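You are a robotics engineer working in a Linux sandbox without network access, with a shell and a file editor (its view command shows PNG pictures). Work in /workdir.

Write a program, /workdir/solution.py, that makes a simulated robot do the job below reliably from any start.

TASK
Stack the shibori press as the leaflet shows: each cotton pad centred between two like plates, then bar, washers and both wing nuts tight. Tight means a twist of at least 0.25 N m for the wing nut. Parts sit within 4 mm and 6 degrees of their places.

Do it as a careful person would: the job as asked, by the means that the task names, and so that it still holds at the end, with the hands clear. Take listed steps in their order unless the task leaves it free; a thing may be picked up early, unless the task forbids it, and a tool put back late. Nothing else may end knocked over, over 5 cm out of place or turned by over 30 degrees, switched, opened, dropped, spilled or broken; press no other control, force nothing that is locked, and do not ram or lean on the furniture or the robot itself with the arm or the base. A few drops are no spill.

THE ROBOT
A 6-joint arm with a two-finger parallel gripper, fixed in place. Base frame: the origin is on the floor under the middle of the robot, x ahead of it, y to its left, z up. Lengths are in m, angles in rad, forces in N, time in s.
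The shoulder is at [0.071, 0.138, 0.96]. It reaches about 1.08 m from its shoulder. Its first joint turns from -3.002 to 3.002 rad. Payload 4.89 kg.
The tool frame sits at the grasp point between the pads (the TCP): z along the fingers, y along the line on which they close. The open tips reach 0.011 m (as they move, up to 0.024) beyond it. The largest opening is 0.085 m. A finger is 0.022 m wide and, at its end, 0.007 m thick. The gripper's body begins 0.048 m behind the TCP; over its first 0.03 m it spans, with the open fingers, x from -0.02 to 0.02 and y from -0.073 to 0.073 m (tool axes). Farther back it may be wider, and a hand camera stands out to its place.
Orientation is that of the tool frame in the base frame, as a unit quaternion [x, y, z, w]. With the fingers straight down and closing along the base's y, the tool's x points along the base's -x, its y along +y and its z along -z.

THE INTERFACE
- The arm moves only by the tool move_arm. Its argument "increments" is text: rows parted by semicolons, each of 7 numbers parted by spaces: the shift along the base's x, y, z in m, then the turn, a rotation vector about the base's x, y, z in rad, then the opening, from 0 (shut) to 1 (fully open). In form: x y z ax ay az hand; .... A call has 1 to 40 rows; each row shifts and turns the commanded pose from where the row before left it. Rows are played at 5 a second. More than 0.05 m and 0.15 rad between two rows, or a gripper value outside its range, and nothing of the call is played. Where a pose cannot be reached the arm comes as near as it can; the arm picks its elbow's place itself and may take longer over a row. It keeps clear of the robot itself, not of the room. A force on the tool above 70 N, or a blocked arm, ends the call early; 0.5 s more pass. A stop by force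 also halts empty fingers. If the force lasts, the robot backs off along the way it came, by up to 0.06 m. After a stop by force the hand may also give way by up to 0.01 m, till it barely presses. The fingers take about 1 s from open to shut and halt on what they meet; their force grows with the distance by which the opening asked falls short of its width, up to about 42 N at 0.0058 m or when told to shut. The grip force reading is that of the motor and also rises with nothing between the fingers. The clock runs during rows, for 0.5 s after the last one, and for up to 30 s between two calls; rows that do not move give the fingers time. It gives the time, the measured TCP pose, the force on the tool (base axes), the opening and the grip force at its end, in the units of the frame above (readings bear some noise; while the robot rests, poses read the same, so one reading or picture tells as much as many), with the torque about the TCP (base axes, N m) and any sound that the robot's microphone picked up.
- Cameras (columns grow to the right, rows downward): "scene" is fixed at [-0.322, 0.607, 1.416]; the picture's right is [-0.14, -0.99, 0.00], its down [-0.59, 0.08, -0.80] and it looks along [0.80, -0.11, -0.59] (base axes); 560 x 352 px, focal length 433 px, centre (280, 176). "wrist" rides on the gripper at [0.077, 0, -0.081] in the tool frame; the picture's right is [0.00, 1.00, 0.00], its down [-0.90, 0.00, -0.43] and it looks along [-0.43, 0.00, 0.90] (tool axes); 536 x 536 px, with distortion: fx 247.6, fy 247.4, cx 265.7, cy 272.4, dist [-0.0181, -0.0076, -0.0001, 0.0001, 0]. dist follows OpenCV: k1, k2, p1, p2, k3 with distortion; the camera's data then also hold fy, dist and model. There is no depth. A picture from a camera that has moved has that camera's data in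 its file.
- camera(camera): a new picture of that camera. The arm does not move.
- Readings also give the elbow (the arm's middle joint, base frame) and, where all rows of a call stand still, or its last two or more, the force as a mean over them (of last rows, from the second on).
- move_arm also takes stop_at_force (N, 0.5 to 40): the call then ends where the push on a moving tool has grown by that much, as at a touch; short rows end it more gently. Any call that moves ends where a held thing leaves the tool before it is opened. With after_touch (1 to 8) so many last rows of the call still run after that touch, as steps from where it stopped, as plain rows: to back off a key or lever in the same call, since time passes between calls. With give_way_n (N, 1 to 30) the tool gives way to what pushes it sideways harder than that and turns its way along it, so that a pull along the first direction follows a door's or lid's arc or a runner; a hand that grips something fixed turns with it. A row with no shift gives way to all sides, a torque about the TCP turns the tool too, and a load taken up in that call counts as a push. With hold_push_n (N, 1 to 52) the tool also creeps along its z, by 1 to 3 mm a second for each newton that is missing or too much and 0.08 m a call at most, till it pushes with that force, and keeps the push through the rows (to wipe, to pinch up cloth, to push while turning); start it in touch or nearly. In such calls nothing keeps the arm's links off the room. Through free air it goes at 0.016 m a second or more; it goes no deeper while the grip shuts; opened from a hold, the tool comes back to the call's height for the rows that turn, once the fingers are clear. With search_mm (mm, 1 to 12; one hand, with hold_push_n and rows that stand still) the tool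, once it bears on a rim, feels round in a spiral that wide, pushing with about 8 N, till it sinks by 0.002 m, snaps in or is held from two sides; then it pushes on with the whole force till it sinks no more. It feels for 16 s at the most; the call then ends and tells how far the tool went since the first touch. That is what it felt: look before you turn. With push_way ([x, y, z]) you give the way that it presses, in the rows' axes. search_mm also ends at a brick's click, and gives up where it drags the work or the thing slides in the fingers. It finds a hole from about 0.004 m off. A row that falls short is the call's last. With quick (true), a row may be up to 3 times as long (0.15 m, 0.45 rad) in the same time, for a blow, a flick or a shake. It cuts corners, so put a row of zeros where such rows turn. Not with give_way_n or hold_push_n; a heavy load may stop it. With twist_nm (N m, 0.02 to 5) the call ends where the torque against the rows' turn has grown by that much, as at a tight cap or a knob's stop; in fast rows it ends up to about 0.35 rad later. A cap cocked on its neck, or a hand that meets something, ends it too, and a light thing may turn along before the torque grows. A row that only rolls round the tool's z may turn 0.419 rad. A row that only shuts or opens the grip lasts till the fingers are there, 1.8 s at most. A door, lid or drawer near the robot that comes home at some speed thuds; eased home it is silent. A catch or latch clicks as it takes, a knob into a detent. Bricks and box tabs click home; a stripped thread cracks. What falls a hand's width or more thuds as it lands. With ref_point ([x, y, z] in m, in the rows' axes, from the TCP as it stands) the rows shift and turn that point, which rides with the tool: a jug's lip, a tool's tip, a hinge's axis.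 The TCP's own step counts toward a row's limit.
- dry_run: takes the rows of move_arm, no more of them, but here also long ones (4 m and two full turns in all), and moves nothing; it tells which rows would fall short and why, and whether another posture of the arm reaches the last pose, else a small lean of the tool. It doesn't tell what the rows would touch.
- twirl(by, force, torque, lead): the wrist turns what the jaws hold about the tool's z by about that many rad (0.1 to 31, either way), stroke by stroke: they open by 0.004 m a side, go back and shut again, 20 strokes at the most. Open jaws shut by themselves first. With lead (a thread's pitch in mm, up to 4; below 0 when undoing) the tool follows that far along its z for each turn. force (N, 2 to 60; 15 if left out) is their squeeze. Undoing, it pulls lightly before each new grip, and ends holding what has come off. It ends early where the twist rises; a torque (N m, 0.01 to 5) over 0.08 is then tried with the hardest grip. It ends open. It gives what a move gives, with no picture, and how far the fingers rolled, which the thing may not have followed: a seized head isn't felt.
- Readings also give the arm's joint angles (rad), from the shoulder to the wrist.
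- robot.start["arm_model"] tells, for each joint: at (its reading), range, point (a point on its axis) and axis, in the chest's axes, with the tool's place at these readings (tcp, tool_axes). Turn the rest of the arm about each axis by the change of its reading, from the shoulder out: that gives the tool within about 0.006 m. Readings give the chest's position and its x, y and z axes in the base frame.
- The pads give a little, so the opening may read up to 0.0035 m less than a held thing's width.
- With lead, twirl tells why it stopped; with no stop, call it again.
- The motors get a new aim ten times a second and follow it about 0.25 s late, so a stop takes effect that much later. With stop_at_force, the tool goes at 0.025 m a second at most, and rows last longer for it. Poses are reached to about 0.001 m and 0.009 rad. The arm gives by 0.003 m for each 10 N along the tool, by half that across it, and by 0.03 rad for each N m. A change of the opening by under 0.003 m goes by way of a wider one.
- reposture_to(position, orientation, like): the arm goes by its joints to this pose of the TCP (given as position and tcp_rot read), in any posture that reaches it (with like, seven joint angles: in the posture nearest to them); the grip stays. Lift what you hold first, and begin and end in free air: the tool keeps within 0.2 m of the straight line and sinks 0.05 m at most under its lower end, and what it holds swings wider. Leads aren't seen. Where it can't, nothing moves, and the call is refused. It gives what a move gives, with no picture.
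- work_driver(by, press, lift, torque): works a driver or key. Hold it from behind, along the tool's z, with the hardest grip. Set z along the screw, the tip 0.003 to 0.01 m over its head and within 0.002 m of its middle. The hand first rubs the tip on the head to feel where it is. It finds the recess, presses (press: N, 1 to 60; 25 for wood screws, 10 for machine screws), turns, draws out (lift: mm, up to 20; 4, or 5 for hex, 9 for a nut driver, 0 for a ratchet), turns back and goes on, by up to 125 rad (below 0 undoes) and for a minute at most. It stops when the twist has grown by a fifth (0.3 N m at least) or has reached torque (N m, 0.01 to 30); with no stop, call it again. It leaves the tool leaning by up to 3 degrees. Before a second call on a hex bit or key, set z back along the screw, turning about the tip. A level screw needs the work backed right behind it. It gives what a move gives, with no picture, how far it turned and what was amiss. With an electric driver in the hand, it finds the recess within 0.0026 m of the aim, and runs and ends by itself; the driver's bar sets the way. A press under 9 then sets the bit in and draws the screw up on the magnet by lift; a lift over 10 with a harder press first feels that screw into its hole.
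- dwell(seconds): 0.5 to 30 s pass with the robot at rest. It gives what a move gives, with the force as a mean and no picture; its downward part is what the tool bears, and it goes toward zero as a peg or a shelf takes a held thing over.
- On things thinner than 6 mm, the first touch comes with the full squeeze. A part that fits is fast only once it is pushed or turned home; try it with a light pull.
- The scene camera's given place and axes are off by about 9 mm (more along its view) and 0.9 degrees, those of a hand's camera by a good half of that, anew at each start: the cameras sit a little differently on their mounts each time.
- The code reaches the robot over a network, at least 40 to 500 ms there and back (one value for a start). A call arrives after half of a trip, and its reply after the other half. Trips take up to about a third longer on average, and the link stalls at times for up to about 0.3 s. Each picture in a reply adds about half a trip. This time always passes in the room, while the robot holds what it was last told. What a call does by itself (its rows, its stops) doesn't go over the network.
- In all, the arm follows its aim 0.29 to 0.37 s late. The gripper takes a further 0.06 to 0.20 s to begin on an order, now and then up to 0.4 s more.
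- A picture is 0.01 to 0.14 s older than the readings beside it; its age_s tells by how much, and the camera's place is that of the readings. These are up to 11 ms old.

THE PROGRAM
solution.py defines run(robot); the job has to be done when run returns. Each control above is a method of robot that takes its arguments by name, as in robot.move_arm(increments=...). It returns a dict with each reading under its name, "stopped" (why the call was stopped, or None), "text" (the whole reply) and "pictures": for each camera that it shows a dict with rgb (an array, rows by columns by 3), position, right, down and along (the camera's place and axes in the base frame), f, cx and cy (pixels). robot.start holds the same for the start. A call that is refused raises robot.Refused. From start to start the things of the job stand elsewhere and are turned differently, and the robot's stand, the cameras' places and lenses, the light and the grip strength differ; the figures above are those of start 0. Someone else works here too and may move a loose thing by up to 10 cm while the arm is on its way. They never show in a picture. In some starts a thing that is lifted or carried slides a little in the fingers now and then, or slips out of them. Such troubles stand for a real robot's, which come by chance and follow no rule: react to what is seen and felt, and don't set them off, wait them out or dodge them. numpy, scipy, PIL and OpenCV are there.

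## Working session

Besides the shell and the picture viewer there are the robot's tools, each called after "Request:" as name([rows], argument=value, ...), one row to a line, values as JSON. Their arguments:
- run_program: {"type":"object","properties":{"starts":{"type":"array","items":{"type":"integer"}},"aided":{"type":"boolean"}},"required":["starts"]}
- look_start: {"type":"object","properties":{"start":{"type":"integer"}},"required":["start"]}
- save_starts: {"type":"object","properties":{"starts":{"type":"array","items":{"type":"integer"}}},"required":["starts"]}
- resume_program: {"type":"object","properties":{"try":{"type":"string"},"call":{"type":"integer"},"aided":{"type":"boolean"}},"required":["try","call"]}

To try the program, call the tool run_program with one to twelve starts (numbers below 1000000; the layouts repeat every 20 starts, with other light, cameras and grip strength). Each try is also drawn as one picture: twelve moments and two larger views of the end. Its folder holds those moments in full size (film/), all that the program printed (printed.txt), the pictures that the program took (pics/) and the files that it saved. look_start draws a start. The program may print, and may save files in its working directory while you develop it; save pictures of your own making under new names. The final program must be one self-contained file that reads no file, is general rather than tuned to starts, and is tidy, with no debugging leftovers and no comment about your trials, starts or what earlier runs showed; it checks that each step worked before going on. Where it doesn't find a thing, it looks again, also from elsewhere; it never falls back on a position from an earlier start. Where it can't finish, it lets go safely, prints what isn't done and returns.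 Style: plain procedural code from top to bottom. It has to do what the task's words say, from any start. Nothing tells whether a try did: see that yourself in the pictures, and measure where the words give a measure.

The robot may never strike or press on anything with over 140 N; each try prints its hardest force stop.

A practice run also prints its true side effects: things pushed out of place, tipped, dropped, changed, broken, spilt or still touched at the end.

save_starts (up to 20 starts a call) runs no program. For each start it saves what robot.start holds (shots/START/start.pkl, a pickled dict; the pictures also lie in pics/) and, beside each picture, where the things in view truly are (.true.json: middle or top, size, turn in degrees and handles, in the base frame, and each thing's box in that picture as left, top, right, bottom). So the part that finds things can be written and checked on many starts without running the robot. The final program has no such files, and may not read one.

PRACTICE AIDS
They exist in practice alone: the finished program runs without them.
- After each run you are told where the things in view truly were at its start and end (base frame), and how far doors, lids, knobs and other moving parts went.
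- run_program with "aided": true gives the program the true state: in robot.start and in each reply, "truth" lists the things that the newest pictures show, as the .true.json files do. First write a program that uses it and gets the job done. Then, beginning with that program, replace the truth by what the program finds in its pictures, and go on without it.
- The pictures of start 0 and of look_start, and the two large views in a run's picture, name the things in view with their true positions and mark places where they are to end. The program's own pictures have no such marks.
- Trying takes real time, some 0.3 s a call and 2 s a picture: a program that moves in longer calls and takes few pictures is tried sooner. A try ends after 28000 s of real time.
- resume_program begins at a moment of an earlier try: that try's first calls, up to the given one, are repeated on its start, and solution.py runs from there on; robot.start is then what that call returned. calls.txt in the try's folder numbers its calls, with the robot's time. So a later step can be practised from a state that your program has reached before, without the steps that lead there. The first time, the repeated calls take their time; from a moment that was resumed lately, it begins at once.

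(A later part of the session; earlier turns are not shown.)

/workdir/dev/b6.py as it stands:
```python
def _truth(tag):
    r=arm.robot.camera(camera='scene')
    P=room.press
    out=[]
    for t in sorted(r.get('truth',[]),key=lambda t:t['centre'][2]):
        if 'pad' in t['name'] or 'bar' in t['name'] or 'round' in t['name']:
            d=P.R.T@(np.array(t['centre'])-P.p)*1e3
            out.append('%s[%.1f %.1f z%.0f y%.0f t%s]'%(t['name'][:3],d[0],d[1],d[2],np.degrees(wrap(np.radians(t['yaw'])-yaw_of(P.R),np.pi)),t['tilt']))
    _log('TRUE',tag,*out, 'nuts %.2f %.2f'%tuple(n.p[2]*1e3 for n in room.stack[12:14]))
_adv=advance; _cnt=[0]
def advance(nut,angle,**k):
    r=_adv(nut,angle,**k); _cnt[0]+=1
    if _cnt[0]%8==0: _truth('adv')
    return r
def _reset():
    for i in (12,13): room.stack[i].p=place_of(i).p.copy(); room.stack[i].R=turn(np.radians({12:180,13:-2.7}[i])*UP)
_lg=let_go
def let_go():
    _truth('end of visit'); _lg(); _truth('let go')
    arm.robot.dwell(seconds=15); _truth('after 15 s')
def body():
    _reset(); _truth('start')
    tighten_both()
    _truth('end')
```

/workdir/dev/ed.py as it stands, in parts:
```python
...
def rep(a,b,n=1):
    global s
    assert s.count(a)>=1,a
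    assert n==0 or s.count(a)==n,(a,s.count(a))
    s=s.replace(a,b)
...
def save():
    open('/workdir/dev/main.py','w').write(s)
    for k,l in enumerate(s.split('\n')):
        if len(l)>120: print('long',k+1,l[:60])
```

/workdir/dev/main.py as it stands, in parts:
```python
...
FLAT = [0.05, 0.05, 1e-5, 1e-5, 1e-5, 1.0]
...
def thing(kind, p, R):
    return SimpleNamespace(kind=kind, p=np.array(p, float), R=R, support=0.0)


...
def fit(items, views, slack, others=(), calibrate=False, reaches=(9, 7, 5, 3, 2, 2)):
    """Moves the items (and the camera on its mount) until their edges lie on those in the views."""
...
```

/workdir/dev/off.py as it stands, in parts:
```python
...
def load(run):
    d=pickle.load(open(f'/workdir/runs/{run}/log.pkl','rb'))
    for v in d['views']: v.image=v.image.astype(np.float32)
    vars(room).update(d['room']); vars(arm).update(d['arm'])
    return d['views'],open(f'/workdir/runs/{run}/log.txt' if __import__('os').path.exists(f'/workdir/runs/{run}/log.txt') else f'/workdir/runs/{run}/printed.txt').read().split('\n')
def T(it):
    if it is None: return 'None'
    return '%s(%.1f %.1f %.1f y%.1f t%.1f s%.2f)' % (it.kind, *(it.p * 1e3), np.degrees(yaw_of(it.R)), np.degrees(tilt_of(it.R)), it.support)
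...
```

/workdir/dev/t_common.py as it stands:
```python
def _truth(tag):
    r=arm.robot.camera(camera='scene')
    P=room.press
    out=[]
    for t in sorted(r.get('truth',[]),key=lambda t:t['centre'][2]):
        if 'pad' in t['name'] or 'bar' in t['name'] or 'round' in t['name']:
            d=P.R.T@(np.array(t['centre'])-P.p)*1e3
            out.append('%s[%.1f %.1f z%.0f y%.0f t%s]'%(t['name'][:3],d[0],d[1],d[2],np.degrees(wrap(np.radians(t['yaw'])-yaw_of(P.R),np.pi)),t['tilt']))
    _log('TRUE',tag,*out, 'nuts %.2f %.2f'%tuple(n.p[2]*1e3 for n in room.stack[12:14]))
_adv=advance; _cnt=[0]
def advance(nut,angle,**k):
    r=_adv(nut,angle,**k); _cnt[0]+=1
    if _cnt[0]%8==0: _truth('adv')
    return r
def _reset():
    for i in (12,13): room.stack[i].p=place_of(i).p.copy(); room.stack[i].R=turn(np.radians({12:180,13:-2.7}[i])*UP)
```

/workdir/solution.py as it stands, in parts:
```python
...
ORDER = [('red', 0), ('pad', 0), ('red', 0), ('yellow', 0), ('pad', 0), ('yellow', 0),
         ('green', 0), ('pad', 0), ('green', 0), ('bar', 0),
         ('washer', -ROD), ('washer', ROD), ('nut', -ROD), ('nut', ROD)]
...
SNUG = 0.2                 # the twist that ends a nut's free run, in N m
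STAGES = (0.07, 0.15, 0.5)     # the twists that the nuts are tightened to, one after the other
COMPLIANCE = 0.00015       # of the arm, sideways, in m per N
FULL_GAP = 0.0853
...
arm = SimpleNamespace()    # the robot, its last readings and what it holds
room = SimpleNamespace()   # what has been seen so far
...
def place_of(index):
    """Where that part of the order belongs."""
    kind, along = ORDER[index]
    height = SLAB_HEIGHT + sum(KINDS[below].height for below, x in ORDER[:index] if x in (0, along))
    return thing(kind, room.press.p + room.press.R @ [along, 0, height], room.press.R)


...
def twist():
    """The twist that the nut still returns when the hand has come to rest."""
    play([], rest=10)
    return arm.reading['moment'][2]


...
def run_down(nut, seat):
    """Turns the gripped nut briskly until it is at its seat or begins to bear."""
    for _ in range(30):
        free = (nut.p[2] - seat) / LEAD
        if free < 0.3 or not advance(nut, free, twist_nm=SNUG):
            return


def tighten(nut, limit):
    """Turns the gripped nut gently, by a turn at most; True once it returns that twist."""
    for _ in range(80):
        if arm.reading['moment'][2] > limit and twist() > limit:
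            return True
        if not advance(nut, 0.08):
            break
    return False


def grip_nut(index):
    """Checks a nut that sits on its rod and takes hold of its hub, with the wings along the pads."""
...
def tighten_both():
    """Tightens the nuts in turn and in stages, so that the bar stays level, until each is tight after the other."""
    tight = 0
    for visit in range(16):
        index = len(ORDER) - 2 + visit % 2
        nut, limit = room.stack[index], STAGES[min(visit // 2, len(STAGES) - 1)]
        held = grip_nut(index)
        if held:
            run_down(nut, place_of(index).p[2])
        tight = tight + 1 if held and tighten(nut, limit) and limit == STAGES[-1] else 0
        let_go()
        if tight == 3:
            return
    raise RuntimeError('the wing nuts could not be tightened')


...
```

```bash
cd /workdir; grep -E "TRUE|tighten |grip_nut" runs/038_start77/log.txt | cut -c1-260
```

```text
1147.0 TRUE start ple[0.2 0.8 z38 y-0 t0] yel[-0.7 0.4 z57 y-0 t0] ple[0.2 0.8 z68 y-0 t0] yel[-1.2 -1.0 z79 y-0 t0] ple[-0.7 0.4 z98 y-0 t0] cla[-0.3 1.7 z120 y-0 t0] nuts 877.44 877.44
1163.2 grip_nut True p[537.4 553.3 905.2] F[ 0.5 -2.4 -0.2] M[-0.04, 0.03, -0.02] gap15.9 
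1178.0 TRUE adv ple[-0.7 0.4 z38 y-0 t0] yel[-0.7 0.4 z57 y-0 t0] ple[0.2 0.8 z68 y-0 t0] yel[-1.2 -1.0 z79 y-0 t0] ple[-0.7 0.4 z98 y-0 t0] cla[-0.3 1.7 z120 y-0 t0] nuts 877.31 877.44
1188.4 TRUE adv ple[-0.7 0.4 z38 y-0 t0] yel[-0.7 0.4 z57 y-0 t0] ple[0.2 0.8 z68 y-0 t0] yel[-1.2 -1.0 z79 y-0 t0] ple[-0.7 0.4 z98 y-0 t0] cla[-0.3 1.7 z120 y-0 t0] nuts 877.19 877.44
1196.1 TRUE adv ple[-0.7 0.4 z38 y-0 t0] yel[-0.7 0.4 z57 y-0 t0] ple[0.2 0.8 z68 y-0 t0] yel[-1.2 -1.0 z79 y-0 t0] ple[-0.7 0.4 z98 y-0 t0] cla[-0.3 1.7 z120 y-0 t0] nuts 877.06 877.44
1203.8 TRUE adv ple[-0.7 0.4 z38 y-0 t0] yel[-0.7 0.4 z57 y-0 t0] ple[0.2 0.8 z68 y-0 t0] yel[-1.2 -1.0 z79 y-0 t0] ple[-0.7 0.4 z98 y-0 t0] cla[-0.3 1.7 z120 y-0 t0] nuts 876.93 877.44
1211.4 TRUE adv ple[-0.7 0.4 z38 y-0 t0] yel[-0.7 0.4 z57 y-0 t0] ple[0.2 0.8 z68 y-0 t0] yel[-1.2 -1.0 z79 y-0 t0] ple[-0.7 0.4 z98 y-0 t0] cla[-0.3 1.7 z120 y-0 t0] nuts 876.81 877.44
1226.6 TRUE adv ple[-0.7 0.4 z38 y-0 t0] yel[-0.7 0.4 z57 y-0 t0] ple[0.6 -0.1 z68 y-0 t0] yel[-0.3 -0.5 z79 y-0 t0] ple[0.6 -0.1 z98 y-0 t0] cla[-0.3 1.7 z120 y-0 t0] nuts 876.68 877.44
1239.8 TRUE adv ple[-0.7 0.4 z38 y-0 t0] yel[-0.7 0.4 z57 y-0 t0] ple[0.6 -0.1 z68 y-0 t0] yel[-0.3 -0.5 z79 y-0 t0] ple[0.6 -0.1 z98 y-0 t0] cla[-0.3 1.7 z120 y-0 t0] nuts 876.55 877.44
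1260.4 TRUE adv ple[-0.7 0.4 z38 y-0 t0] yel[-0.7 0.4 z57 y-0 t0] ple[1.5 0.4 z68 y-0 t0] yel[-0.3 -0.5 z79 y-0 t0] ple[0.6 -0.1 z98 y-0 t0] cla[-0.3 1.7 z120 y-0 t0] nuts 876.43 877.44
1277.7 TRUE adv ple[-0.7 0.4 z38 y-0 t0] yel[-0.7 0.4 z57 y1 t0] ple[2.8 -0.1 z68 y1 t0] yel[2.0 -0.5 z79 y-0 t1] ple[0.6 -0.1 z98 y-0 t0] cla[-0.3 1.7 z120 y-0 t0] nuts 876.30 877.44
1302.9 TRUE adv ple[-0.7 0.4 z38 y-0 t0] yel[-0.7 0.4 z57 y1 t0] ple[3.7 0.4 z68 y2 t0] yel[2.0 -0.5 z79 y-0 t0] ple[0.6 -0.1 z98 y-0 t0] cla[-0.3 1.7 z120 y-0 t0] nuts 876.18 877.44
1302.9 tighten False nut(537.1 553.9 876.2 y-3.3 t0.0 s0.78) p[537.2 553.4 904.1] F[-0.5 -2.7  2.9] M[-0.06, 0.07, 0.15] gap14.4 
1302.9 TRUE end of visit ple[-0.7 0.4 z38 y-0 t0] yel[-0.7 0.4 z57 y1 t0] ple[3.7 0.4 z68 y2 t0] yel[2.0 -0.5 z79 y-0 t0] ple[0.6 -0.1 z98 y-0 t0] cla[-0.3 1.7 z120 y-0 t0] nuts 876.18 877.44
1307.5 TRUE let go ple[-0.7 0.4 z38 y-0 t0] yel[-0.7 0.4 z57 y1 t0] ple[4.6 0.9 z68 y2 t0] yel[2.0 -0.5 z79 y-0 t0] ple[0.6 -0.1 z98 y-0 t0] cla[-0.3 1.7 z120 y-0 t0] nuts 876.18 877.44
1307.5 TRUE after 15 s ple[-0.7 0.4 z38 y-0 t0] yel[-0.7 0.4 z57 y1 t0] ple[6.4 1.8 z68 y2 t1] yel[-0.3 -0.5 z79 y-0 t0] ple[1.5 0.4 z98 y-0 t0] cla[1.0 1.3 z120 y-0 t0] nuts 876.18 877.44
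1338.0 grip_nut True p[473.6 428.9 905.2] F[ 0.8 -1.7  2.6] M[-0.16, -0.02, -0.01] gap15.8 
1348.4 TRUE adv ple[-0.7 0.4 z38 y-0 t0] yel[-0.7 0.4 z57 y1 t0] ple[7.8 1.3 z68 y2 t0] yel[-0.3 -0.5 z79 y-0 t0] ple[2.0 -0.5 z98 y-0 t0] cla[1.0 1.3 z120 y-0 t0] nuts 876.18 877.32
1366.2 TRUE adv ple[-0.7 0.4 z38 y-0 t0] yel[-0.7 0.4 z57 y1 t0] ple[8.6 1.8 z68 y1 t0] yel[-0.3 -0.5 z79 y-0 t0] ple[2.0 -0.5 z98 y-0 t0] cla[1.0 1.3 z120 y-0 t0] nuts 876.18 877.19
1376.7 TRUE adv ple[-0.7 0.4 z38 y-0 t0] yel[-0.7 0.4 z57 y1 t0] ple[8.6 1.8 z68 y1 t0] yel[-0.3 -0.5 z79 y-0 t0] ple[1.5 0.4 z98 y-0 t0] cla[1.0 1.3 z120 y-0 t0] nuts 876.18 877.06
1385.7 TRUE adv ple[-0.7 0.4 z38 y-0 t0] yel[-0.7 0.4 z57 y1 t0] ple[8.6 1.8 z68 y1 t0] yel[-0.3 -0.5 z79 y-0 t0] ple[1.5 0.4 z98 y-0 t0] cla[1.0 1.3 z120 y-0 t0] nuts 876.18 876.94
1407.2 tighten True nut(473.6 429.1 876.9 y-136.7 t0.0 s0.80) p[473.8 428.8 904.4] F[-0.6 -1.6 -1.9] M[0.05, 0.01, 0.1] gap14.8 
1407.2 TRUE end of visit ple[-0.7 0.4 z38 y-0 t0] yel[-0.7 0.4 z57 y-0 t0] ple[8.6 1.8 z68 y1 t0] yel[-0.3 -0.5 z79 y-0 t0] ple[2.0 -0.5 z98 y-0 t0] cla[1.0 1.3 z120 y-0 t0] nuts 876.18 876.86
1412.6 TRUE let go ple[-0.7 0.4 z38 y-0 t0] yel[-0.7 0.4 z57 y-0 t0] ple[8.6 1.8 z68 y1 t0] yel[-0.3 -0.5 z79 y-0 t0] ple[2.0 -0.5 z98 y-0 t0] cla[1.0 1.3 z120 y-0 t0] nuts 876.18 876.86
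1412.6 TRUE after 15 s ple[-0.7 0.4 z38 y-0 t0] yel[-0.7 0.4 z57 y-0 t0] ple[8.6 1.8 z68 y1 t0] yel[-0.3 -0.5 z79 y-0 t0] ple[2.0 -0.5 z98 y-0 t0] cla[1.0 1.3 z120 y-0 t0] nuts 876.18 876.86
1443.4 grip_nut True p[537.4 553.6 903.5] F[ 0.5 -0.2  0.3] M[0.0, 0.19, 0.0] gap15.8 
1446.2 TRUE adv ple[-0.7 0.4 z38 y-0 t0] yel[-0.7 0.4 z57 y-0 t0] ple[8.6 1.8 z68 y1 t0] yel[-0.3 -0.5 z79 y-0 t0] ple[2.0 -0.5 z98 y-0 t0] cla[1.0 1.3 z120 y-0 t0] nuts 876.13 876.86
1455.6 tighten True nut(537.1 553.9 876.1 y77.3 t0.0 s0.78) p[537.4 554.1 903.5] F[-1.4  0.  -5.1] M[-0.15, -0.18, 0.21] gap14.8 
1455.6 TRUE end of visit ple[-0.7 0.4 z38 y-0 t0] yel[-0.7 0.4 z57 y-0 t0] ple[8.6 1.8 z68 y1 t0] yel[-0.3 -0.5 z79 y-0 t0] ple[2.0 -0.5 z98 y-0 t0] cla[1.0 1.3 z120 y-0 t0] nuts 876.09 876.86
1461.4 TRUE let go ple[-0.7 0.4 z38 y-0 t0] yel[-0.7 0.4 z57 y-0 t0] ple[8.6 1.8 z68 y1 t0] yel[-0.3 -0.5 z79 y-0 t0] ple[2.0 -0.5 z98 y-0 t0] cla[1.0 1.3 z120 y-0 t0] nuts 876.09 876.86
1461.4 TRUE after 15 s ple[-0.7 0.4 z38 y-0 t0] yel[-0.7 0.4 z57 y-0 t0] ple[8.6 1.8 z68 y1 t0] yel[-0.3 -0.5 z79 y-0 t0] ple[2.0 -0.5 z98 y-0 t0] cla[1.0 1.3 z120 y-0 t0] nuts 876.09 876.86
1490.3 grip_nut True p[473.6 429.3 905. ] F[-1.4 -0.2  0.8] M[-0.01, 0.01, -0.01] gap16.1 
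1495.0 TRUE adv ple[-0.7 0.4 z38 y-0 t0] yel[-0.7 0.4 z57 y-0 t0] ple[8.6 1.8 z68 y1 t0] yel[-0.3 -0.5 z79 y-0 t0] ple[2.0 -0.5 z98 y-0 t0] cla[1.0 1.3 z120 y-0 t0] nuts 876.09 876.78
1522.2 TRUE adv ple[-0.7 0.4 z38 y-0 t0] yel[-0.7 0.4 z57 y-0 t0] ple[8.6 1.8 z68 y1 t0] yel[-0.3 -0.5 z79 y-0 t0] ple[2.0 -0.5 z98 y-0 t0] cla[1.0 1.3 z120 y-0 t0] nuts 876.09 876.67
1525.0 tighten True nut(473.6 429.1 876.7 y9.5 t0.0 s0.80) p[473.4 428.8 904.8] F[2.6 1.1 2.1] M[-0.01, 0.0, 0.56] gap15.3 
1525.0 TRUE end of visit ple[-0.7 0.4 z38 y-0 t0] yel[-0.7 0.4 z57 y-0 t0] ple[8.6 1.8 z68 y1 t0] yel[-0.3 -0.5 z79 y-0 t0] ple[2.0 -0.5 z98 y-0 t0] cla[1.0 1.3 z120 y-0 t0] nuts 876.09 876.67
1529.5 TRUE let go ple[-0.7 0.4 z38 y-0 t0] yel[-0.7 0.4 z57 y-0 t0] ple[8.6 1.8 z68 y1 t0] yel[-0.3 -0.5 z79 y-0 t0] ple[2.0 -0.5 z98 y-0 t0] cla[1.0 1.3 z120 y-0 t0] nuts 876.09 876.67
1529.5 TRUE after 15 s ple[-0.7 0.4 z38 y-0 t0] yel[-0.7 0.4 z57 y-0 t0] ple[8.6 1.8 z68 y1 t0] yel[-0.3 -0.5 z79 y-0 t0] ple[2.0 -0.5 z98 y-0 t0] cla[1.0 1.3 z120 y-0 t0] nuts 876.09 876.67
1565.6 grip_nut True p[537.2 553.9 903.2] F[2.6 0.1 0.2] M[0.01, -0.06, 0.01] gap15.9 
1576.0 TRUE adv ple[-0.7 0.4 z38 y-0 t0] yel[-0.7 0.4 z57 y-0 t0] ple[8.6 1.8 z68 y1 t0] yel[-0.3 -0.5 z79 y-0 t0] ple[2.0 -0.5 z98 y-0 t0] cla[1.0 1.3 z120 y-0 t0] nuts 875.96 876.67
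1602.8 TRUE adv ple[-0.7 0.4 z38 y-0 t0] yel[-0.7 0.4 z57 y-0 t0] ple[9.1 0.9 z68 y1 t0] yel[-0.3 -0.5 z79 y-0 t0] ple[2.0 -0.5 z98 y-0 t0] cla[1.0 1.3 z119 y-0 t0] nuts 875.85 876.67
1632.6 TRUE adv ple[-0.7 0.4 z38 y-0 t0] yel[-0.7 0.4 z57 y-0 t0] ple[9.1 0.9 z68 y1 t0] yel[-0.3 -0.5 z79 y-0 t0] ple[2.0 -0.5 z98 y-0 t0] cla[1.0 1.3 z119 y-0 t0] nuts 875.74 876.67
1646.7 tighten True nut(537.1 553.9 875.7 y-8.2 t0.0 s0.78) p[537.9 553.5 902.6] F[ 1.7 -2.8  0.3] M[-0.16, 0.26, 0.53] gap15.5 
1646.7 TRUE end of visit ple[-0.7 0.4 z38 y-0 t0] yel[-0.7 0.4 z57 y-0 t0] ple[9.1 0.9 z68 y1 t0] yel[-0.3 -0.5 z79 y-0 t0] ple[2.0 -0.5 z98 y-0 t0] cla[1.0 1.3 z119 y-0 t0] nuts 875.70 876.67
1651.2 TRUE let go ple[-0.7 0.4 z38 y-0 t0] yel[-0.7 0.4 z57 y-0 t0] ple[9.1 0.9 z68 y1 t0] yel[-0.3 -0.5 z79 y-0 t0] ple[2.0 -0.5 z98 y-0 t0] cla[1.0 1.3 z119 y-0 t0] nuts 875.70 876.67
1651.2 TRUE after 15 s ple[-0.7 0.4 z38 y-0 t0] yel[-0.7 0.4 z57 y-0 t0] ple[9.1 0.9 z68 y1 t0] yel[-0.3 -0.5 z79 y-0 t0] ple[2.0 -0.5 z98 y-0 t0] cla[1.0 1.3 z119 y-0 t0] nuts 875.70 876.67
1682.9 grip_nut True p[473.7 429.1 903.7] F[-1.2  1.7 -0.4] M[0.03, -0.03, 0.06] gap15.8 
1687.7 TRUE adv ple[-0.7 0.4 z38 y-0 t0] yel[-0.7 0.4 z57 y-0 t0] ple[9.1 0.9 z68 y1 t0] yel[-0.3 -0.5 z79 y-0 t0] ple[2.0 -0.5 z98 y-0 t0] cla[1.0 1.3 z119 y-0 t0] nuts 875.70 876.59
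1691.5 tighten True nut(473.6 429.1 876.6 y7.0 t0.0 s0.80) p[473.6 429.  903.6] F[ 0.4 -0.1 -0.3] M[0.03, 0.04, 0.62] gap15.3 
1691.5 TRUE end of visit ple[-0.7 0.4 z38 y-0 t0] yel[-0.7 0.4 z57 y-0 t0] ple[9.1 0.9 z68 y1 t0] yel[-0.3 -0.5 z79 y-0 t0] ple[2.0 -0.5 z98 y-0 t0] cla[1.0 1.3 z119 y-0 t0] nuts 875.70 876.58
1696.0 TRUE let go ple[-0.7 0.4 z38 y-0 t0] yel[-0.7 0.4 z57 y-0 t0] ple[9.1 0.9 z68 y1 t0] yel[-0.3 -0.5 z79 y-0 t0] ple[2.0 -0.5 z98 y-0 t0] cla[1.0 1.3 z119 y-0 t0] nuts 875.70 876.58
1696.0 TRUE after 15 s ple[-0.7 0.4 z38 y-0 t0] yel[-0.7 0.4 z57 y-0 t0] ple[9.1 0.9 z68 y1 t0] yel[-0.3 -0.5 z79 y-0 t0] ple[2.0 -0.5 z98 y-0 t0] cla[1.0 1.3 z119 y-0 t0] nuts 875.70 876.58
1727.0 grip_nut True p[536.7 553.4 903.5] F[-0.4 -2.6  0.6] M[0.04, 0.09, -0.05] gap16.3 
1737.5 TRUE adv ple[-0.7 0.4 z38 y-0 t0] yel[-0.7 0.4 z57 y-0 t0] ple[9.1 0.9 z68 y1 t0] yel[-0.3 -0.5 z79 y-0 t0] ple[2.0 -0.5 z98 y-0 t0] cla[1.0 1.3 z119 y-0 t0] nuts 875.60 876.58
1744.0 tighten True nut(537.1 553.9 875.6 y-26.3 t0.0 s0.78) p[537.2 553.6 903.7] F[ 0.5 -0.8 -0.5] M[0.06, -0.27, 0.57] gap15.8 
1744.0 TRUE end of visit ple[-0.7 0.4 z38 y-0 t0] yel[-0.7 0.4 z57 y-0 t0] ple[9.1 0.9 z68 y1 t0] yel[-1.2 -1.0 z79 y-0 t0] ple[2.0 -0.5 z98 y-0 t0] cla[1.0 1.3 z119 y-0 t0] nuts 875.59 876.58
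1749.5 TRUE let go ple[-0.7 0.4 z38 y-0 t0] yel[-0.7 0.4 z57 y-0 t0] ple[9.1 0.9 z68 y1 t0] yel[-1.2 -1.0 z79 y-0 t0] ple[2.0 -0.5 z98 y-0 t0] cla[1.0 1.3 z119 y-0 t0] nuts 875.59 876.58
1749.5 TRUE after 15 s ple[-0.7 0.4 z38 y-0 t0] yel[-0.7 0.4 z57 y-0 t0] ple[9.1 0.9 z68 y1 t0] yel[-1.2 -1.0 z79 y-0 t0] ple[2.0 -0.5 z98 y-0 t0] cla[1.0 1.3 z119 y-0 t0] nuts 875.59 876.58
1779.8 TRUE end ple[-0.7 0.4 z38 y-0 t0] yel[-0.7 0.4 z57 y-0 t0] ple[9.1 0.9 z68 y1 t0] yel[-1.2 -1.0 z79 y-0 t0] ple[2.0 -0.5 z98 y-0 t0] cla[1.0 1.3 z119 y-0 t0] nuts 875.59 876.58
```

```bash
cd /workdir/dev; cat ed.py; cat > e1.py <<'E'
from ed import *
rep('''STAGES = (0.07, 0.15, 0.5)     # the twists that the nuts are tightened to, one after the other
''','''TIGHT = 0.5                # the twist that the nuts are tightened to, in N m
''')
rep('''def tighten(nut, limit):
    """Turns the gripped nut gently, by a turn at most; True once it returns that twist."""
    for _ in range(80):
        if arm.reading['moment'][2] > limit and twist() > limit:
            return True
        if not advance(nut, 0.08):
            break
    return False
''','''def tighten(nut, angle):
    """Turns the gripped nut gently, by that angle at most; True once it is tight."""
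    for _ in range(round(angle / 0.08)):
        if not advance(nut, 0.08):
            break
        if arm.reading['moment'][2] > TIGHT and twist() > TIGHT:
            return True
    return False
''')
rep('''    """Tightens the nuts in turn and in stages, so that the bar stays level, until each is tight after the other."""
    tight = 0
    for visit in range(16):
        index = len(ORDER) - 2 + visit % 2
        nut, limit = room.stack[index], STAGES[min(visit // 2, len(STAGES) - 1)]
        held = grip_nut(index)
        if held:
            run_down(nut, place_of(index).p[2])
        tight = tight + 1 if held and tighten(nut, limit) and limit == STAGES[-1] else 0
''','''    """Tightens the nuts by turns until each is tight after the other.

    Neither gets more than a quarter turn ahead, because a slanted bar squeezes the pads out.
    """
    tight = 0
    for visit in range(20):
        index = len(ORDER) - 2 + visit % 2
        nut = room.stack[index]
        held = grip_nut(index)
        if held:
            run_down(nut, place_of(index).p[2])
        tight = tight + 1 if held and tighten(nut, np.pi if visit else np.pi / 2) else 0
''')
save()
E
python3 e1.py; cat t_common.py > b6.py; cat >> b6.py <<'E'
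_lg=let_go
def let_go():
    _truth('end of visit'); _lg()
    arm.robot.dwell(seconds=10); _truth('after 10 s')
def body():
    _reset(); _truth('start')
    tighten_both()
    _truth('end')
E
python3 resume.py 037_start77 b6.py; python3 -c "import ast;ast.parse(open('/workdir/solution.py').read())"
```

```text
s=open('/workdir/dev/main.py').read()
def rep(a,b,n=1):
    global s
    assert s.count(a)>=1,a
    assert n==0 or s.count(a)==n,(a,s.count(a))
    s=s.replace(a,b)
def between(a,b,new):
    global s
    i=s.index(a); j=s.index(b,i); s=s[:i]+new+s[j:]
def save():
    open('/workdir/dev/main.py','w').write(s)
    for k,l in enumerate(s.split('\n')):
        if len(l)>120: print('long',k+1,l[:60])
```

Request:
resume_program(try="037_start77", call=533, aided=true)

```text
start 77: the program ran to its end; ended at 1603 s after 302 calls; force stops 0; side effects: none; picture: runs/039_start77/film.png
truly, at the start (base frame, m): press base middle [0.506, 0.491, 0.824], turned 63.0 degrees; red diamond plate middle [0.288, 0.62, 0.762], turned -45.0 degrees; pleated cotton pad middle [0.625, 0.126, 0.756], turned -135.0 degrees; red diamond plate middle [0.525, 0.235, 0.762], turned -45.0 degrees; yellow round plate middle [0.362, 0.695, 0.762], turned -45.0 degrees; pleated cotton pad middle [0.709, 0.21, 0.756], turned -135.0 degrees; yellow round plate middle [0.674, 0.384, 0.762], turned -45.0 degrees; green square plate middle [0.214, 0.546, 0.762], turned -45.0 degrees; pleated cotton pad middle [0.792, 0.293, 0.756], turned -135.0 degrees; green square plate middle [0.599, 0.309, 0.762], turned -45.0 degrees; clamp bar middle [0.377, 0.398, 0.756], turned -45.0 degrees; steel washer middle [0.108, 0.645, 0.759], turned 135.0 degrees; steel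 washer middle [0.157, 0.695, 0.759], turned 135.0 degrees; wing nut middle [0.21, 0.748, 0.759], turned 135.0 degrees; wing nut middle [0.26, 0.797, 0.759], turned 135.0 degrees; press board middle [0.449, 0.47, 0.751], turned -45.0 degrees
truly, at the end (base frame, m): press base middle [0.506, 0.491, 0.824], turned 63.0 degrees; red diamond plate middle [0.505, 0.491, 0.775], turned -117.0 degrees; pleated cotton pad middle [0.506, 0.491, 0.845], turned -117.0 degrees; red diamond plate middle [0.506, 0.49, 0.797], turned 63.0 degrees; yellow round plate middle [0.505, 0.493, 0.827], turned -117.0 degrees; pleated cotton pad middle [0.506, 0.492, 0.786], turned -118.0 degrees; yellow round plate middle [0.506, 0.492, 0.805], turned 63.0 degrees; green square plate middle [0.506, 0.491, 0.856], turned -117.0 degrees; pleated cotton pad middle [0.506, 0.491, 0.816], turned -117.0 degrees; green square plate middle [0.507, 0.492, 0.834], turned 62.0 degrees; clamp bar middle [0.507, 0.491, 0.867], turned 63.0 degrees; steel washer middle [0.474, 0.429, 0.876], turned 78.0 degrees; steel washer middle [0.538, 0.554, 0.876], turned 130.0 degrees; wing nut middle [0.538, 0.553, 0.887], turned 107.0 degrees; wing nut middle [0.473, 0.429, 0.887], turned 33.0 degrees; press board middle [0.449, 0.47, 0.751], turned -45.0 degrees
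[]
end 1602.5 []
```

```bash
cd /workdir; grep -E "TRUE|tighten |twist" runs/039_start77/log.txt | sed -e 's/yel\[[^]]*\] //g' | cut -c1-200
```

```text
1147.0 TRUE start ple[0.2 0.8 z38 y-0 t0] ple[0.2 0.8 z68 y-0 t0] ple[-0.7 0.4 z98 y-0 t0] cla[-0.3 1.7 z120 y-0 t0] nuts 877.44 877.44
1178.5 TRUE adv ple[0.2 0.8 z38 y-0 t0] ple[0.2 0.8 z68 y-0 t0] ple[-0.7 0.4 z98 y-0 t0] cla[-0.3 1.7 z120 y-0 t0] nuts 877.32 877.44
1186.2 TRUE adv ple[0.2 0.8 z38 y-0 t0] ple[0.2 0.8 z68 y-0 t0] ple[-0.7 0.4 z98 y-0 t0] cla[-0.3 1.7 z120 y-0 t0] nuts 877.19 877.44
1190.0 tighten False nut(537.1 553.9 877.1 y-91.5 t0.0 s0.78) p[537.6 553.7 904.8] F[-0.4  0.1  2.8] M[0.01, 0.02, 0.0] gap16.0 
1190.0 TRUE end of visit ple[-0.7 0.4 z38 y-0 t0] ple[0.2 0.8 z68 y-0 t0] ple[-0.7 0.4 z98 y-0 t0] cla[-0.3 1.7 z120 y-0 t0] nuts 877.12 877.44
1194.5 TRUE after 10 s ple[-0.7 0.4 z38 y-0 t0] ple[0.2 0.8 z68 y-0 t0] ple[-0.7 0.4 z98 y-0 t0] cla[-0.3 1.7 z120 y-0 t0] nuts 877.12 877.44
1227.7 TRUE adv ple[-0.7 0.4 z38 y-0 t0] ple[0.2 0.8 z68 y-0 t0] ple[-0.7 0.4 z98 y-0 t0] cla[-0.3 1.7 z120 y-0 t0] nuts 877.12 877.38
1243.0 TRUE adv ple[-0.7 0.4 z38 y-0 t0] ple[0.2 0.8 z68 y-0 t0] ple[-0.7 0.4 z98 y-0 t0] cla[-0.3 1.7 z120 y-0 t0] nuts 877.12 877.25
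1250.7 TRUE adv ple[-0.7 0.4 z38 y-0 t0] ple[0.2 0.8 z68 y-0 t0] ple[-0.7 0.4 z98 y-0 t0] cla[-0.3 1.7 z120 y-0 t0] nuts 877.12 877.12
1259.3 TRUE adv ple[-0.7 0.4 z38 y-0 t0] ple[0.2 0.8 z68 y-0 t0] ple[-0.7 0.4 z98 y-0 t0] cla[-0.3 1.7 z120 y-0 t0] nuts 877.12 877.00
1267.0 TRUE adv ple[-0.7 0.4 z38 y-0 t0] ple[0.2 0.8 z68 y-0 t0] ple[0.2 0.8 z98 y-0 t0] cla[-0.3 1.7 z120 y-0 t0] nuts 877.12 876.87
1269.9 tighten False nut(473.6 429.1 876.8 y178.7 t0.0 s0.80) p[473.5 428.7 903.8] F[-2.8  2.7 -2.9] M[-0.05, 0.0, 0.08] gap15.9 
1269.9 TRUE end of visit ple[-0.7 0.4 z38 y-0 t0] ple[0.2 0.8 z68 y-0 t0] ple[0.2 0.8 z98 y-0 t0] cla[-0.3 1.7 z120 y-0 t0] nuts 877.12 876.82
1275.6 TRUE after 10 s ple[-0.7 0.4 z38 y-0 t0] ple[0.2 0.8 z68 y-0 t0] ple[0.2 0.8 z98 y-0 t0] cla[-0.3 1.7 z120 y-0 t0] nuts 877.12 876.82
1307.8 TRUE adv ple[-0.7 0.4 z38 y-0 t0] ple[0.2 0.8 z68 y-0 t0] ple[0.2 0.8 z98 y-0 t0] cla[-0.3 1.7 z120 y-0 t0] nuts 877.04 876.82
1315.4 TRUE adv ple[-0.7 0.4 z38 y-0 t0] ple[0.2 0.8 z68 y-0 t0] ple[0.2 0.8 z98 y-0 t0] cla[-0.3 1.7 z120 y-0 t0] nuts 876.92 876.82
1323.2 TRUE adv ple[-0.7 0.4 z38 y-0 t0] ple[0.2 0.8 z68 y-0 t0] ple[0.2 0.8 z98 y-0 t0] cla[-0.3 1.7 z120 y-0 t0] nuts 876.79 876.82
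1340.9 TRUE adv ple[-0.7 0.4 z38 y-0 t0] ple[0.2 0.8 z68 y-0 t0] ple[0.2 0.8 z98 y-0 t0] cla[-0.3 1.7 z120 y-0 t0] nuts 876.67 876.82
1348.6 TRUE adv ple[-0.7 0.4 z38 y-0 t0] ple[0.2 0.8 z68 y-0 t0] ple[-0.7 0.4 z98 y-0 t0] cla[-0.3 1.7 z119 y-0 t0] nuts 876.54 876.82
1350.6 tighten False nut(537.1 553.9 876.5 y90.6 t0.0 s0.78) p[537.8 553.3 903.5] F[ 0.1 -1.5 -0.1] M[-0.09, -0.17, 0.47] gap15.3 
1350.6 TRUE end of visit ple[-0.7 0.4 z38 y-0 t0] ple[0.2 0.8 z68 y-0 t0] ple[-0.7 0.4 z98 y-0 t0] cla[-0.3 1.7 z119 y-0 t0] nuts 876.51 876.82
1356.1 TRUE after 10 s ple[-0.7 0.4 z38 y-0 t0] ple[0.2 0.8 z68 y-0 t0] ple[-0.7 0.4 z98 y-0 t0] cla[-0.3 1.7 z119 y-0 t0] nuts 876.51 876.82
1389.8 TRUE adv ple[-0.7 0.4 z38 y-0 t0] ple[0.2 0.8 z68 y-0 t0] ple[-0.7 0.4 z98 y-0 t0] cla[-0.3 1.7 z119 y-0 t0] nuts 876.51 876.73
1405.1 TRUE adv ple[-0.7 0.4 z38 y-0 t0] ple[0.2 0.8 z68 y-0 t0] ple[-0.7 0.4 z98 y-0 t0] cla[-0.3 1.7 z119 y-0 t0] nuts 876.51 876.60
1411.8    twist 0.130 wrist 1.11
1416.4    twist 0.270 wrist 0.95
1420.1    twist 0.200 wrist 0.87
1421.0 TRUE adv ple[-0.7 0.4 z38 y-0 t0] ple[0.2 0.8 z68 y-0 t0] ple[0.2 0.8 z98 y-0 t0] cla[-0.3 1.7 z119 y-0 t0] nuts 876.51 876.48
1423.9    twist 0.310 wrist 0.79
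1427.5    twist 0.380 wrist 0.71
1431.2    twist 0.380 wrist 0.63
1434.9    twist 0.380 wrist 0.55
1438.7    twist 0.430 wrist 0.47
1442.4    twist 0.430 wrist 0.39
1446.1    twist 0.310 wrist 0.31
1449.8    twist 0.480 wrist 0.23
1450.7 TRUE adv ple[-0.7 0.4 z38 y-1 t0] ple[0.2 0.8 z68 y-0 t0] ple[0.2 0.8 z97 y-0 t0] cla[-0.3 1.7 z119 y-0 t0] nuts 876.51 876.37
1453.5    twist 0.320 wrist 0.16
1457.4    twist 0.470 wrist 0.07
1461.1    twist 0.400 wrist -0.01
1464.8    twist 0.350 wrist -0.09
1468.5    twist 0.440 wrist -0.16
1472.2    twist 0.460 wrist -0.25
1476.0    twist 0.560 wrist -0.32
1476.0 tighten True nut(473.6 429.1 876.3 y-154.4 t0.0 s0.80) p[473.5 428.6 904.2] F[-0.6 -1.  -0.2] M[0.2, -0.17, 0.56] gap15.3 
1476.0 TRUE end of visit ple[-0.7 0.4 z38 y-1 t0] ple[0.2 0.8 z68 y-0 t0] ple[0.2 0.8 z97 y-0 t0] cla[-0.3 1.7 z119 y-0 t0] nuts 876.51 876.29
1480.5 TRUE after 10 s ple[-0.7 0.4 z38 y-1 t0] ple[0.2 0.8 z68 y-0 t0] ple[0.2 0.8 z97 y-0 t0] cla[-0.3 1.7 z119 y-0 t0] nuts 876.51 876.29
1508.5 TRUE adv ple[-0.7 0.4 z38 y-1 t0] ple[0.2 0.8 z68 y-0 t0] ple[0.2 0.8 z97 y-0 t0] cla[-0.3 1.7 z119 y-0 t0] nuts 876.48 876.29
1516.0    twist 0.330 wrist 0.88
1519.7    twist 0.400 wrist 0.80
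1523.4    twist 0.580 wrist 0.72
1523.4 tighten True nut(537.1 553.9 876.4 y81.9 t0.0 s0.78) p[537.5 553.9 903.4] F[-1.8  0.8 -3.6] M[-0.32, -0.25, 0.58] gap15.6 
1523.4 TRUE end of visit ple[-0.7 0.4 z38 y-1 t0] ple[0.2 0.8 z68 y-0 t0] ple[0.2 0.8 z97 y-0 t0] cla[-0.3 1.7 z119 y-0 t0] nuts 876.39 876.29
1529.3 TRUE after 10 s ple[-0.7 0.4 z38 y-1 t0] ple[0.2 0.8 z68 y-0 t0] ple[0.2 0.8 z97 y-0 t0] cla[-0.3 1.7 z119 y-0 t0] nuts 876.39 876.29
1558.4 TRUE adv ple[-0.7 0.4 z38 y-1 t0] ple[0.2 0.8 z68 y-0 t0] ple[0.2 0.8 z97 y-0 t0] cla[-0.3 1.7 z119 y-0 t0] nuts 876.39 876.26
1565.2    twist 0.310 wrist -0.32
1568.9    twist 0.450 wrist -0.40
1572.6    twist 0.530 wrist -0.48
1572.6 tighten True nut(473.6 429.1 876.2 y7.7 t0.0 s0.80) p[473.5 429.  903.7] F[-0.3 -0.2 -0.6] M[0.26, -0.24, 0.53] gap15.5 
1572.6 TRUE end of visit ple[-0.7 0.4 z38 y-1 t0] ple[0.2 0.8 z68 y-0 t0] ple[0.2 0.8 z97 y-0 t0] cla[-0.3 1.7 z119 y-0 t0] nuts 876.39 876.17
1578.1 TRUE after 10 s ple[-0.7 0.4 z38 y-1 t0] ple[0.2 0.8 z68 y-0 t0] ple[0.2 0.8 z97 y-0 t0] cla[-0.3 1.7 z119 y-0 t0] nuts 876.39 876.17
1602.5 TRUE end ple[-0.7 0.4 z38 y-1 t0] ple[0.2 0.8 z68 y-0 t0] ple[0.2 0.8 z97 y-0 t0] cla[-0.3 1.7 z119 y-0 t0] nuts 876.39 876.17
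```

```bash
cd /workdir/dev; cat > p78.py <<'E'
from off import *
import glob,os,sys
runs=sorted(os.path.basename(os.path.dirname(f)) for f in glob.glob('/workdir/runs/*/log.txt') if 'PADS END' in open(f).read())
runs=[r for r in runs if r[:3] in ('024','037','038','039')]
for run in runs[int(sys.argv[1])::2]:
    views,lines=load(run)
    if len(room.stack)<14: continue
    vs=views[-4:]
    for i in (1,4,7):
        goal=place_of(i); others=[room.press]+room.stack[:i]+room.stack[i+1:]
        out=[]
        for x in (-0.012,-0.006,0,0.006,0.012):
            g=thing('pad',goal.p+goal.R@[x,0,0],goal.R)
            fit([g],vs,FLAT,others,reaches=(5,3,2,2))
            d=goal.R.T@(g.p-goal.p)*1e3
            out.append((g.support,d[0],d[1]))
        b=max(out)
        print(run,i,' '.join('%5.1f:%.2f'%(o[1],o[0]) for o in out),'| best %.1f %.1f'%(b[1],b[2]), '<<<' if np.hypot(b[1],b[2])>3 else '')
E
(python3 p78.py 0 > o0.txt & python3 p78.py 1 > o1.txt; wait); sort o0.txt o1.txt
```

```text
024_start41 1 -12.8:0.31  -6.4:0.33   0.1:0.45   4.6:0.41   9.6:0.33 | best 0.1 1.1 
024_start41 4  -6.6:0.45  -2.9:0.47   0.8:0.58   6.1:0.48  11.4:0.45 | best 0.8 1.4 
024_start41 7 -12.4:0.51  -2.5:0.60  -1.1:0.71   4.8:0.57  12.0:0.52 | best -1.1 0.1 
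024_start42 1 -11.5:0.51  -1.2:0.61  -1.2:0.62   2.4:0.58   8.0:0.53 | best -1.2 1.3 
024_start42 4 -11.8:0.53  -6.9:0.54   0.1:0.61   7.4:0.54   7.4:0.54 | best 0.1 2.4 
024_start42 7  -9.4:0.43  -5.4:0.45  -1.2:0.58   2.9:0.34  13.3:0.23 | best -1.2 2.4 
024_start43 1 -11.8:0.40  -3.1:0.44   0.4:0.47   7.5:0.47   9.5:0.48 | best 9.5 1.6 <<<
024_start43 4 -13.2:0.41  -5.4:0.43   0.9:0.53   3.5:0.44   9.7:0.41 | best 0.9 -2.1 
024_start43 7 -12.5:0.39  -2.5:0.52  -2.4:0.52   5.6:0.38  14.8:0.36 | best -2.5 0.4 
024_start44 1  -9.6:0.48  -4.6:0.50  -0.2:0.59   4.3:0.55  12.3:0.49 | best -0.2 -0.1 
024_start44 4 -12.9:0.47  -5.3:0.48  -0.5:0.63   5.8:0.50  11.6:0.46 | best -0.5 -0.3 
024_start44 7 -12.1:0.40  -0.8:0.64  -0.8:0.64   7.5:0.50  14.9:0.43 | best -0.8 -0.8 
024_start45 1 -11.5:0.49  -3.6:0.58   1.2:0.71   1.2:0.70   9.1:0.47 | best 1.2 1.0 
024_start45 4 -11.6:0.52   0.2:0.71   0.3:0.69   6.5:0.51  15.0:0.46 | best 0.2 0.9 
024_start45 7 -10.2:0.49  -0.9:0.65  -0.8:0.64   6.5:0.50  15.3:0.45 | best -0.9 -1.2 
024_start46 1 -12.7:0.32  -0.5:0.46  -0.5:0.46   5.1:0.30  11.0:0.32 | best -0.5 -0.6 
024_start46 4 -11.9:0.56  -5.1:0.52   1.7:0.63   1.7:0.62  12.4:0.57 | best 1.7 2.4 
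024_start46 7 -12.8:0.39  -2.1:0.53  -2.1:0.53   5.2:0.41  13.1:0.38 | best -2.1 -0.1 
024_start48 1 -11.7:0.49  -6.0:0.46  -1.7:0.54   4.2:0.50  11.3:0.41 | best -1.7 0.2 
024_start48 4 -12.9:0.56  -8.0:0.57   0.7:0.71   5.9:0.56  10.9:0.59 | best 0.7 2.1 
024_start48 7 -12.7:0.53  -6.2:0.59   0.2:0.71   7.9:0.58  14.0:0.56 | best 0.2 -0.6 
024_start49 1 -10.6:0.50  -6.3:0.54  -0.2:0.65   4.8:0.51  13.7:0.47 | best -0.2 0.8 
024_start49 4 -11.9:0.54  -4.6:0.53   1.5:0.69   1.5:0.68   8.1:0.54 | best 1.5 -0.5 
024_start49 7 -13.7:0.50  -6.6:0.54   0.7:0.67   8.6:0.54  13.9:0.52 | best 0.7 -0.5 
024_start55 1 -11.2:0.49  -5.8:0.49  -0.6:0.65   5.4:0.54  15.5:0.48 | best -0.6 0.3 
024_start55 4 -10.8:0.39  -5.9:0.39   0.2:0.52   4.6:0.43  13.0:0.40 | best 0.2 0.3 
024_start55 7 -10.1:0.41  -5.3:0.40  -0.2:0.49   8.5:0.39  13.4:0.32 | best -0.2 0.4 
037_start71 1  -9.3:0.42  -2.4:0.46   1.0:0.59   1.0:0.59   6.2:0.44 | best 1.0 -1.1 
037_start71 4 -12.9:0.54  -1.7:0.57   0.4:0.69   0.4:0.69  13.4:0.49 | best 0.4 1.2 
037_start71 7 -12.9:0.51  -5.5:0.55   0.1:0.70   4.5:0.53  13.0:0.48 | best 0.1 -0.0 
037_start72 1 -12.1:0.36  -5.4:0.37   0.5:0.51   5.6:0.42  12.3:0.38 | best 0.5 0.1 
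037_start72 4 -12.6:0.46  -7.1:0.51   0.2:0.64   6.5:0.51  12.9:0.48 | best 0.2 0.4 
037_start72 7  -9.3:0.43  -1.0:0.57  -1.0:0.57   7.8:0.42  12.6:0.39 | best -1.0 -1.0 
037_start73 1 -11.2:0.40  -5.1:0.44   0.6:0.64   6.0:0.49   9.6:0.48 | best 0.6 1.5 
037_start73 4 -13.3:0.45  -5.8:0.52   1.7:0.74   1.7:0.74  13.1:0.58 | best 1.7 2.6 <<<
037_start73 7 -13.2:0.35  -0.6:0.53  -0.6:0.52   8.3:0.39  14.3:0.37 | best -0.6 1.3 
037_start74 1  -8.7:0.43  -0.9:0.57  -0.9:0.56  -0.9:0.56  14.6:0.36 | best -0.9 -0.4 
037_start74 4 -12.5:0.50   0.2:0.65   0.1:0.65   0.1:0.65  14.4:0.44 | best 0.1 -0.1 
037_start74 7 -14.0:0.39  -5.1:0.41  -0.1:0.54   3.1:0.42  13.1:0.40 | best -0.1 -1.0 
037_start75 1 -11.7:0.37  -6.9:0.36  -1.4:0.48   4.0:0.39  13.3:0.35 | best -1.4 1.1 
037_start75 4 -12.8:0.44  -4.6:0.38   0.6:0.49   4.4:0.41  12.6:0.41 | best 0.6 1.0 
037_start75 7 -14.4:0.32  -4.8:0.36  -0.7:0.47   8.5:0.31  14.7:0.31 | best -0.7 0.5 
037_start76 1 -10.6:0.45  -5.3:0.46  -0.2:0.54   5.1:0.43  14.0:0.42 | best -0.2 0.1 
037_start76 4 -13.1:0.54  -6.5:0.55  -0.5:0.61   6.3:0.47  12.4:0.49 | best -0.5 1.0 
037_start76 7 -11.2:0.47  -2.0:0.62  -1.9:0.62   7.1:0.50  11.0:0.46 | best -2.0 -0.1 
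037_start77 1 -10.2:0.42  -4.0:0.46   0.2:0.53   5.2:0.48  11.4:0.42 | best 0.2 0.3 
037_start77 4 -11.9:0.38  -8.4:0.39   0.7:0.43   8.9:0.54   9.1:0.55 | best 9.1 0.2 <<<
037_start77 7  -9.5:0.42  -4.1:0.45  -0.4:0.58   6.8:0.46  14.8:0.44 | best -0.4 0.6 
037_start78 1 -15.9:0.45  -5.7:0.48  -0.1:0.57   4.9:0.51  10.4:0.50 | best -0.1 0.2 
037_start78 4 -13.2:0.58  -5.0:0.55   1.2:0.74   6.7:0.54  12.9:0.62 | best 1.2 2.0 
037_start78 7  -9.9:0.51  -3.4:0.53  -0.3:0.64   8.3:0.51  11.6:0.50 | best -0.3 -0.1 
037_start79 1 -12.1:0.51  -1.3:0.68  -1.2:0.67   4.7:0.56  14.4:0.46 | best -1.3 0.1 
037_start79 4 -12.9:0.53  -6.0:0.51   0.6:0.66   5.5:0.52  12.6:0.49 | best 0.6 0.4 
037_start79 7 -12.8:0.35  -6.7:0.40   0.3:0.53   8.1:0.40  12.3:0.35 | best 0.3 -0.3 
037_start80 1 -11.6:0.44  -1.9:0.68  -1.9:0.67   3.3:0.59  15.0:0.53 | best -1.9 1.3 
037_start80 4 -11.2:0.57  -4.3:0.59   0.2:0.72   5.6:0.59  11.4:0.58 | best 0.2 1.2 
037_start80 7 -10.7:0.52  -1.9:0.64  -1.9:0.64   7.8:0.52  13.9:0.49 | best -1.9 -0.4 
037_start81 1 -10.6:0.32  -3.7:0.31  -1.0:0.42   3.2:0.38   7.9:0.34 | best -1.0 1.2 
037_start81 4 -12.7:0.45  -0.1:0.57  -0.1:0.57   4.6:0.48  10.1:0.44 | best -0.1 1.4 
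037_start81 7 -13.3:0.49  -1.4:0.67  -1.4:0.67   5.1:0.54  12.0:0.51 | best -1.4 0.0 
037_start82 1  -9.9:0.52  -5.3:0.55   0.5:0.60   0.6:0.60  11.0:0.49 | best 0.6 1.3 
037_start82 4 -10.3:0.56  -6.0:0.58   0.2:0.68   8.1:0.59   8.1:0.59 | best 0.2 1.3 
037_start82 7 -11.5:0.39  -2.2:0.56  -2.2:0.57   6.4:0.42   9.2:0.40 | best -2.2 0.3 
038_start77 1 -11.5:0.40  -4.7:0.47   0.0:0.52   5.5:0.48  12.9:0.43 | best 0.0 -0.4 
038_start77 4 -11.2:0.40  -8.4:0.43   1.0:0.43   9.4:0.55   9.6:0.55 | best 9.4 0.9 <<<
038_start77 7 -11.3:0.42  -3.7:0.46   1.9:0.61   1.9:0.61  10.3:0.48 | best 1.9 -0.8 
039_start77 1 -14.1:0.48  -8.2:0.50   0.1:0.59   4.9:0.52  12.8:0.46 | best 0.1 0.1 
039_start77 4 -11.8:0.49  -3.6:0.49   0.3:0.60   6.6:0.49  12.1:0.47 | best 0.3 0.3 
039_start77 7 -12.3:0.42  -3.0:0.48   0.3:0.61   7.8:0.49  14.8:0.47 | best 0.3 0.1 
```

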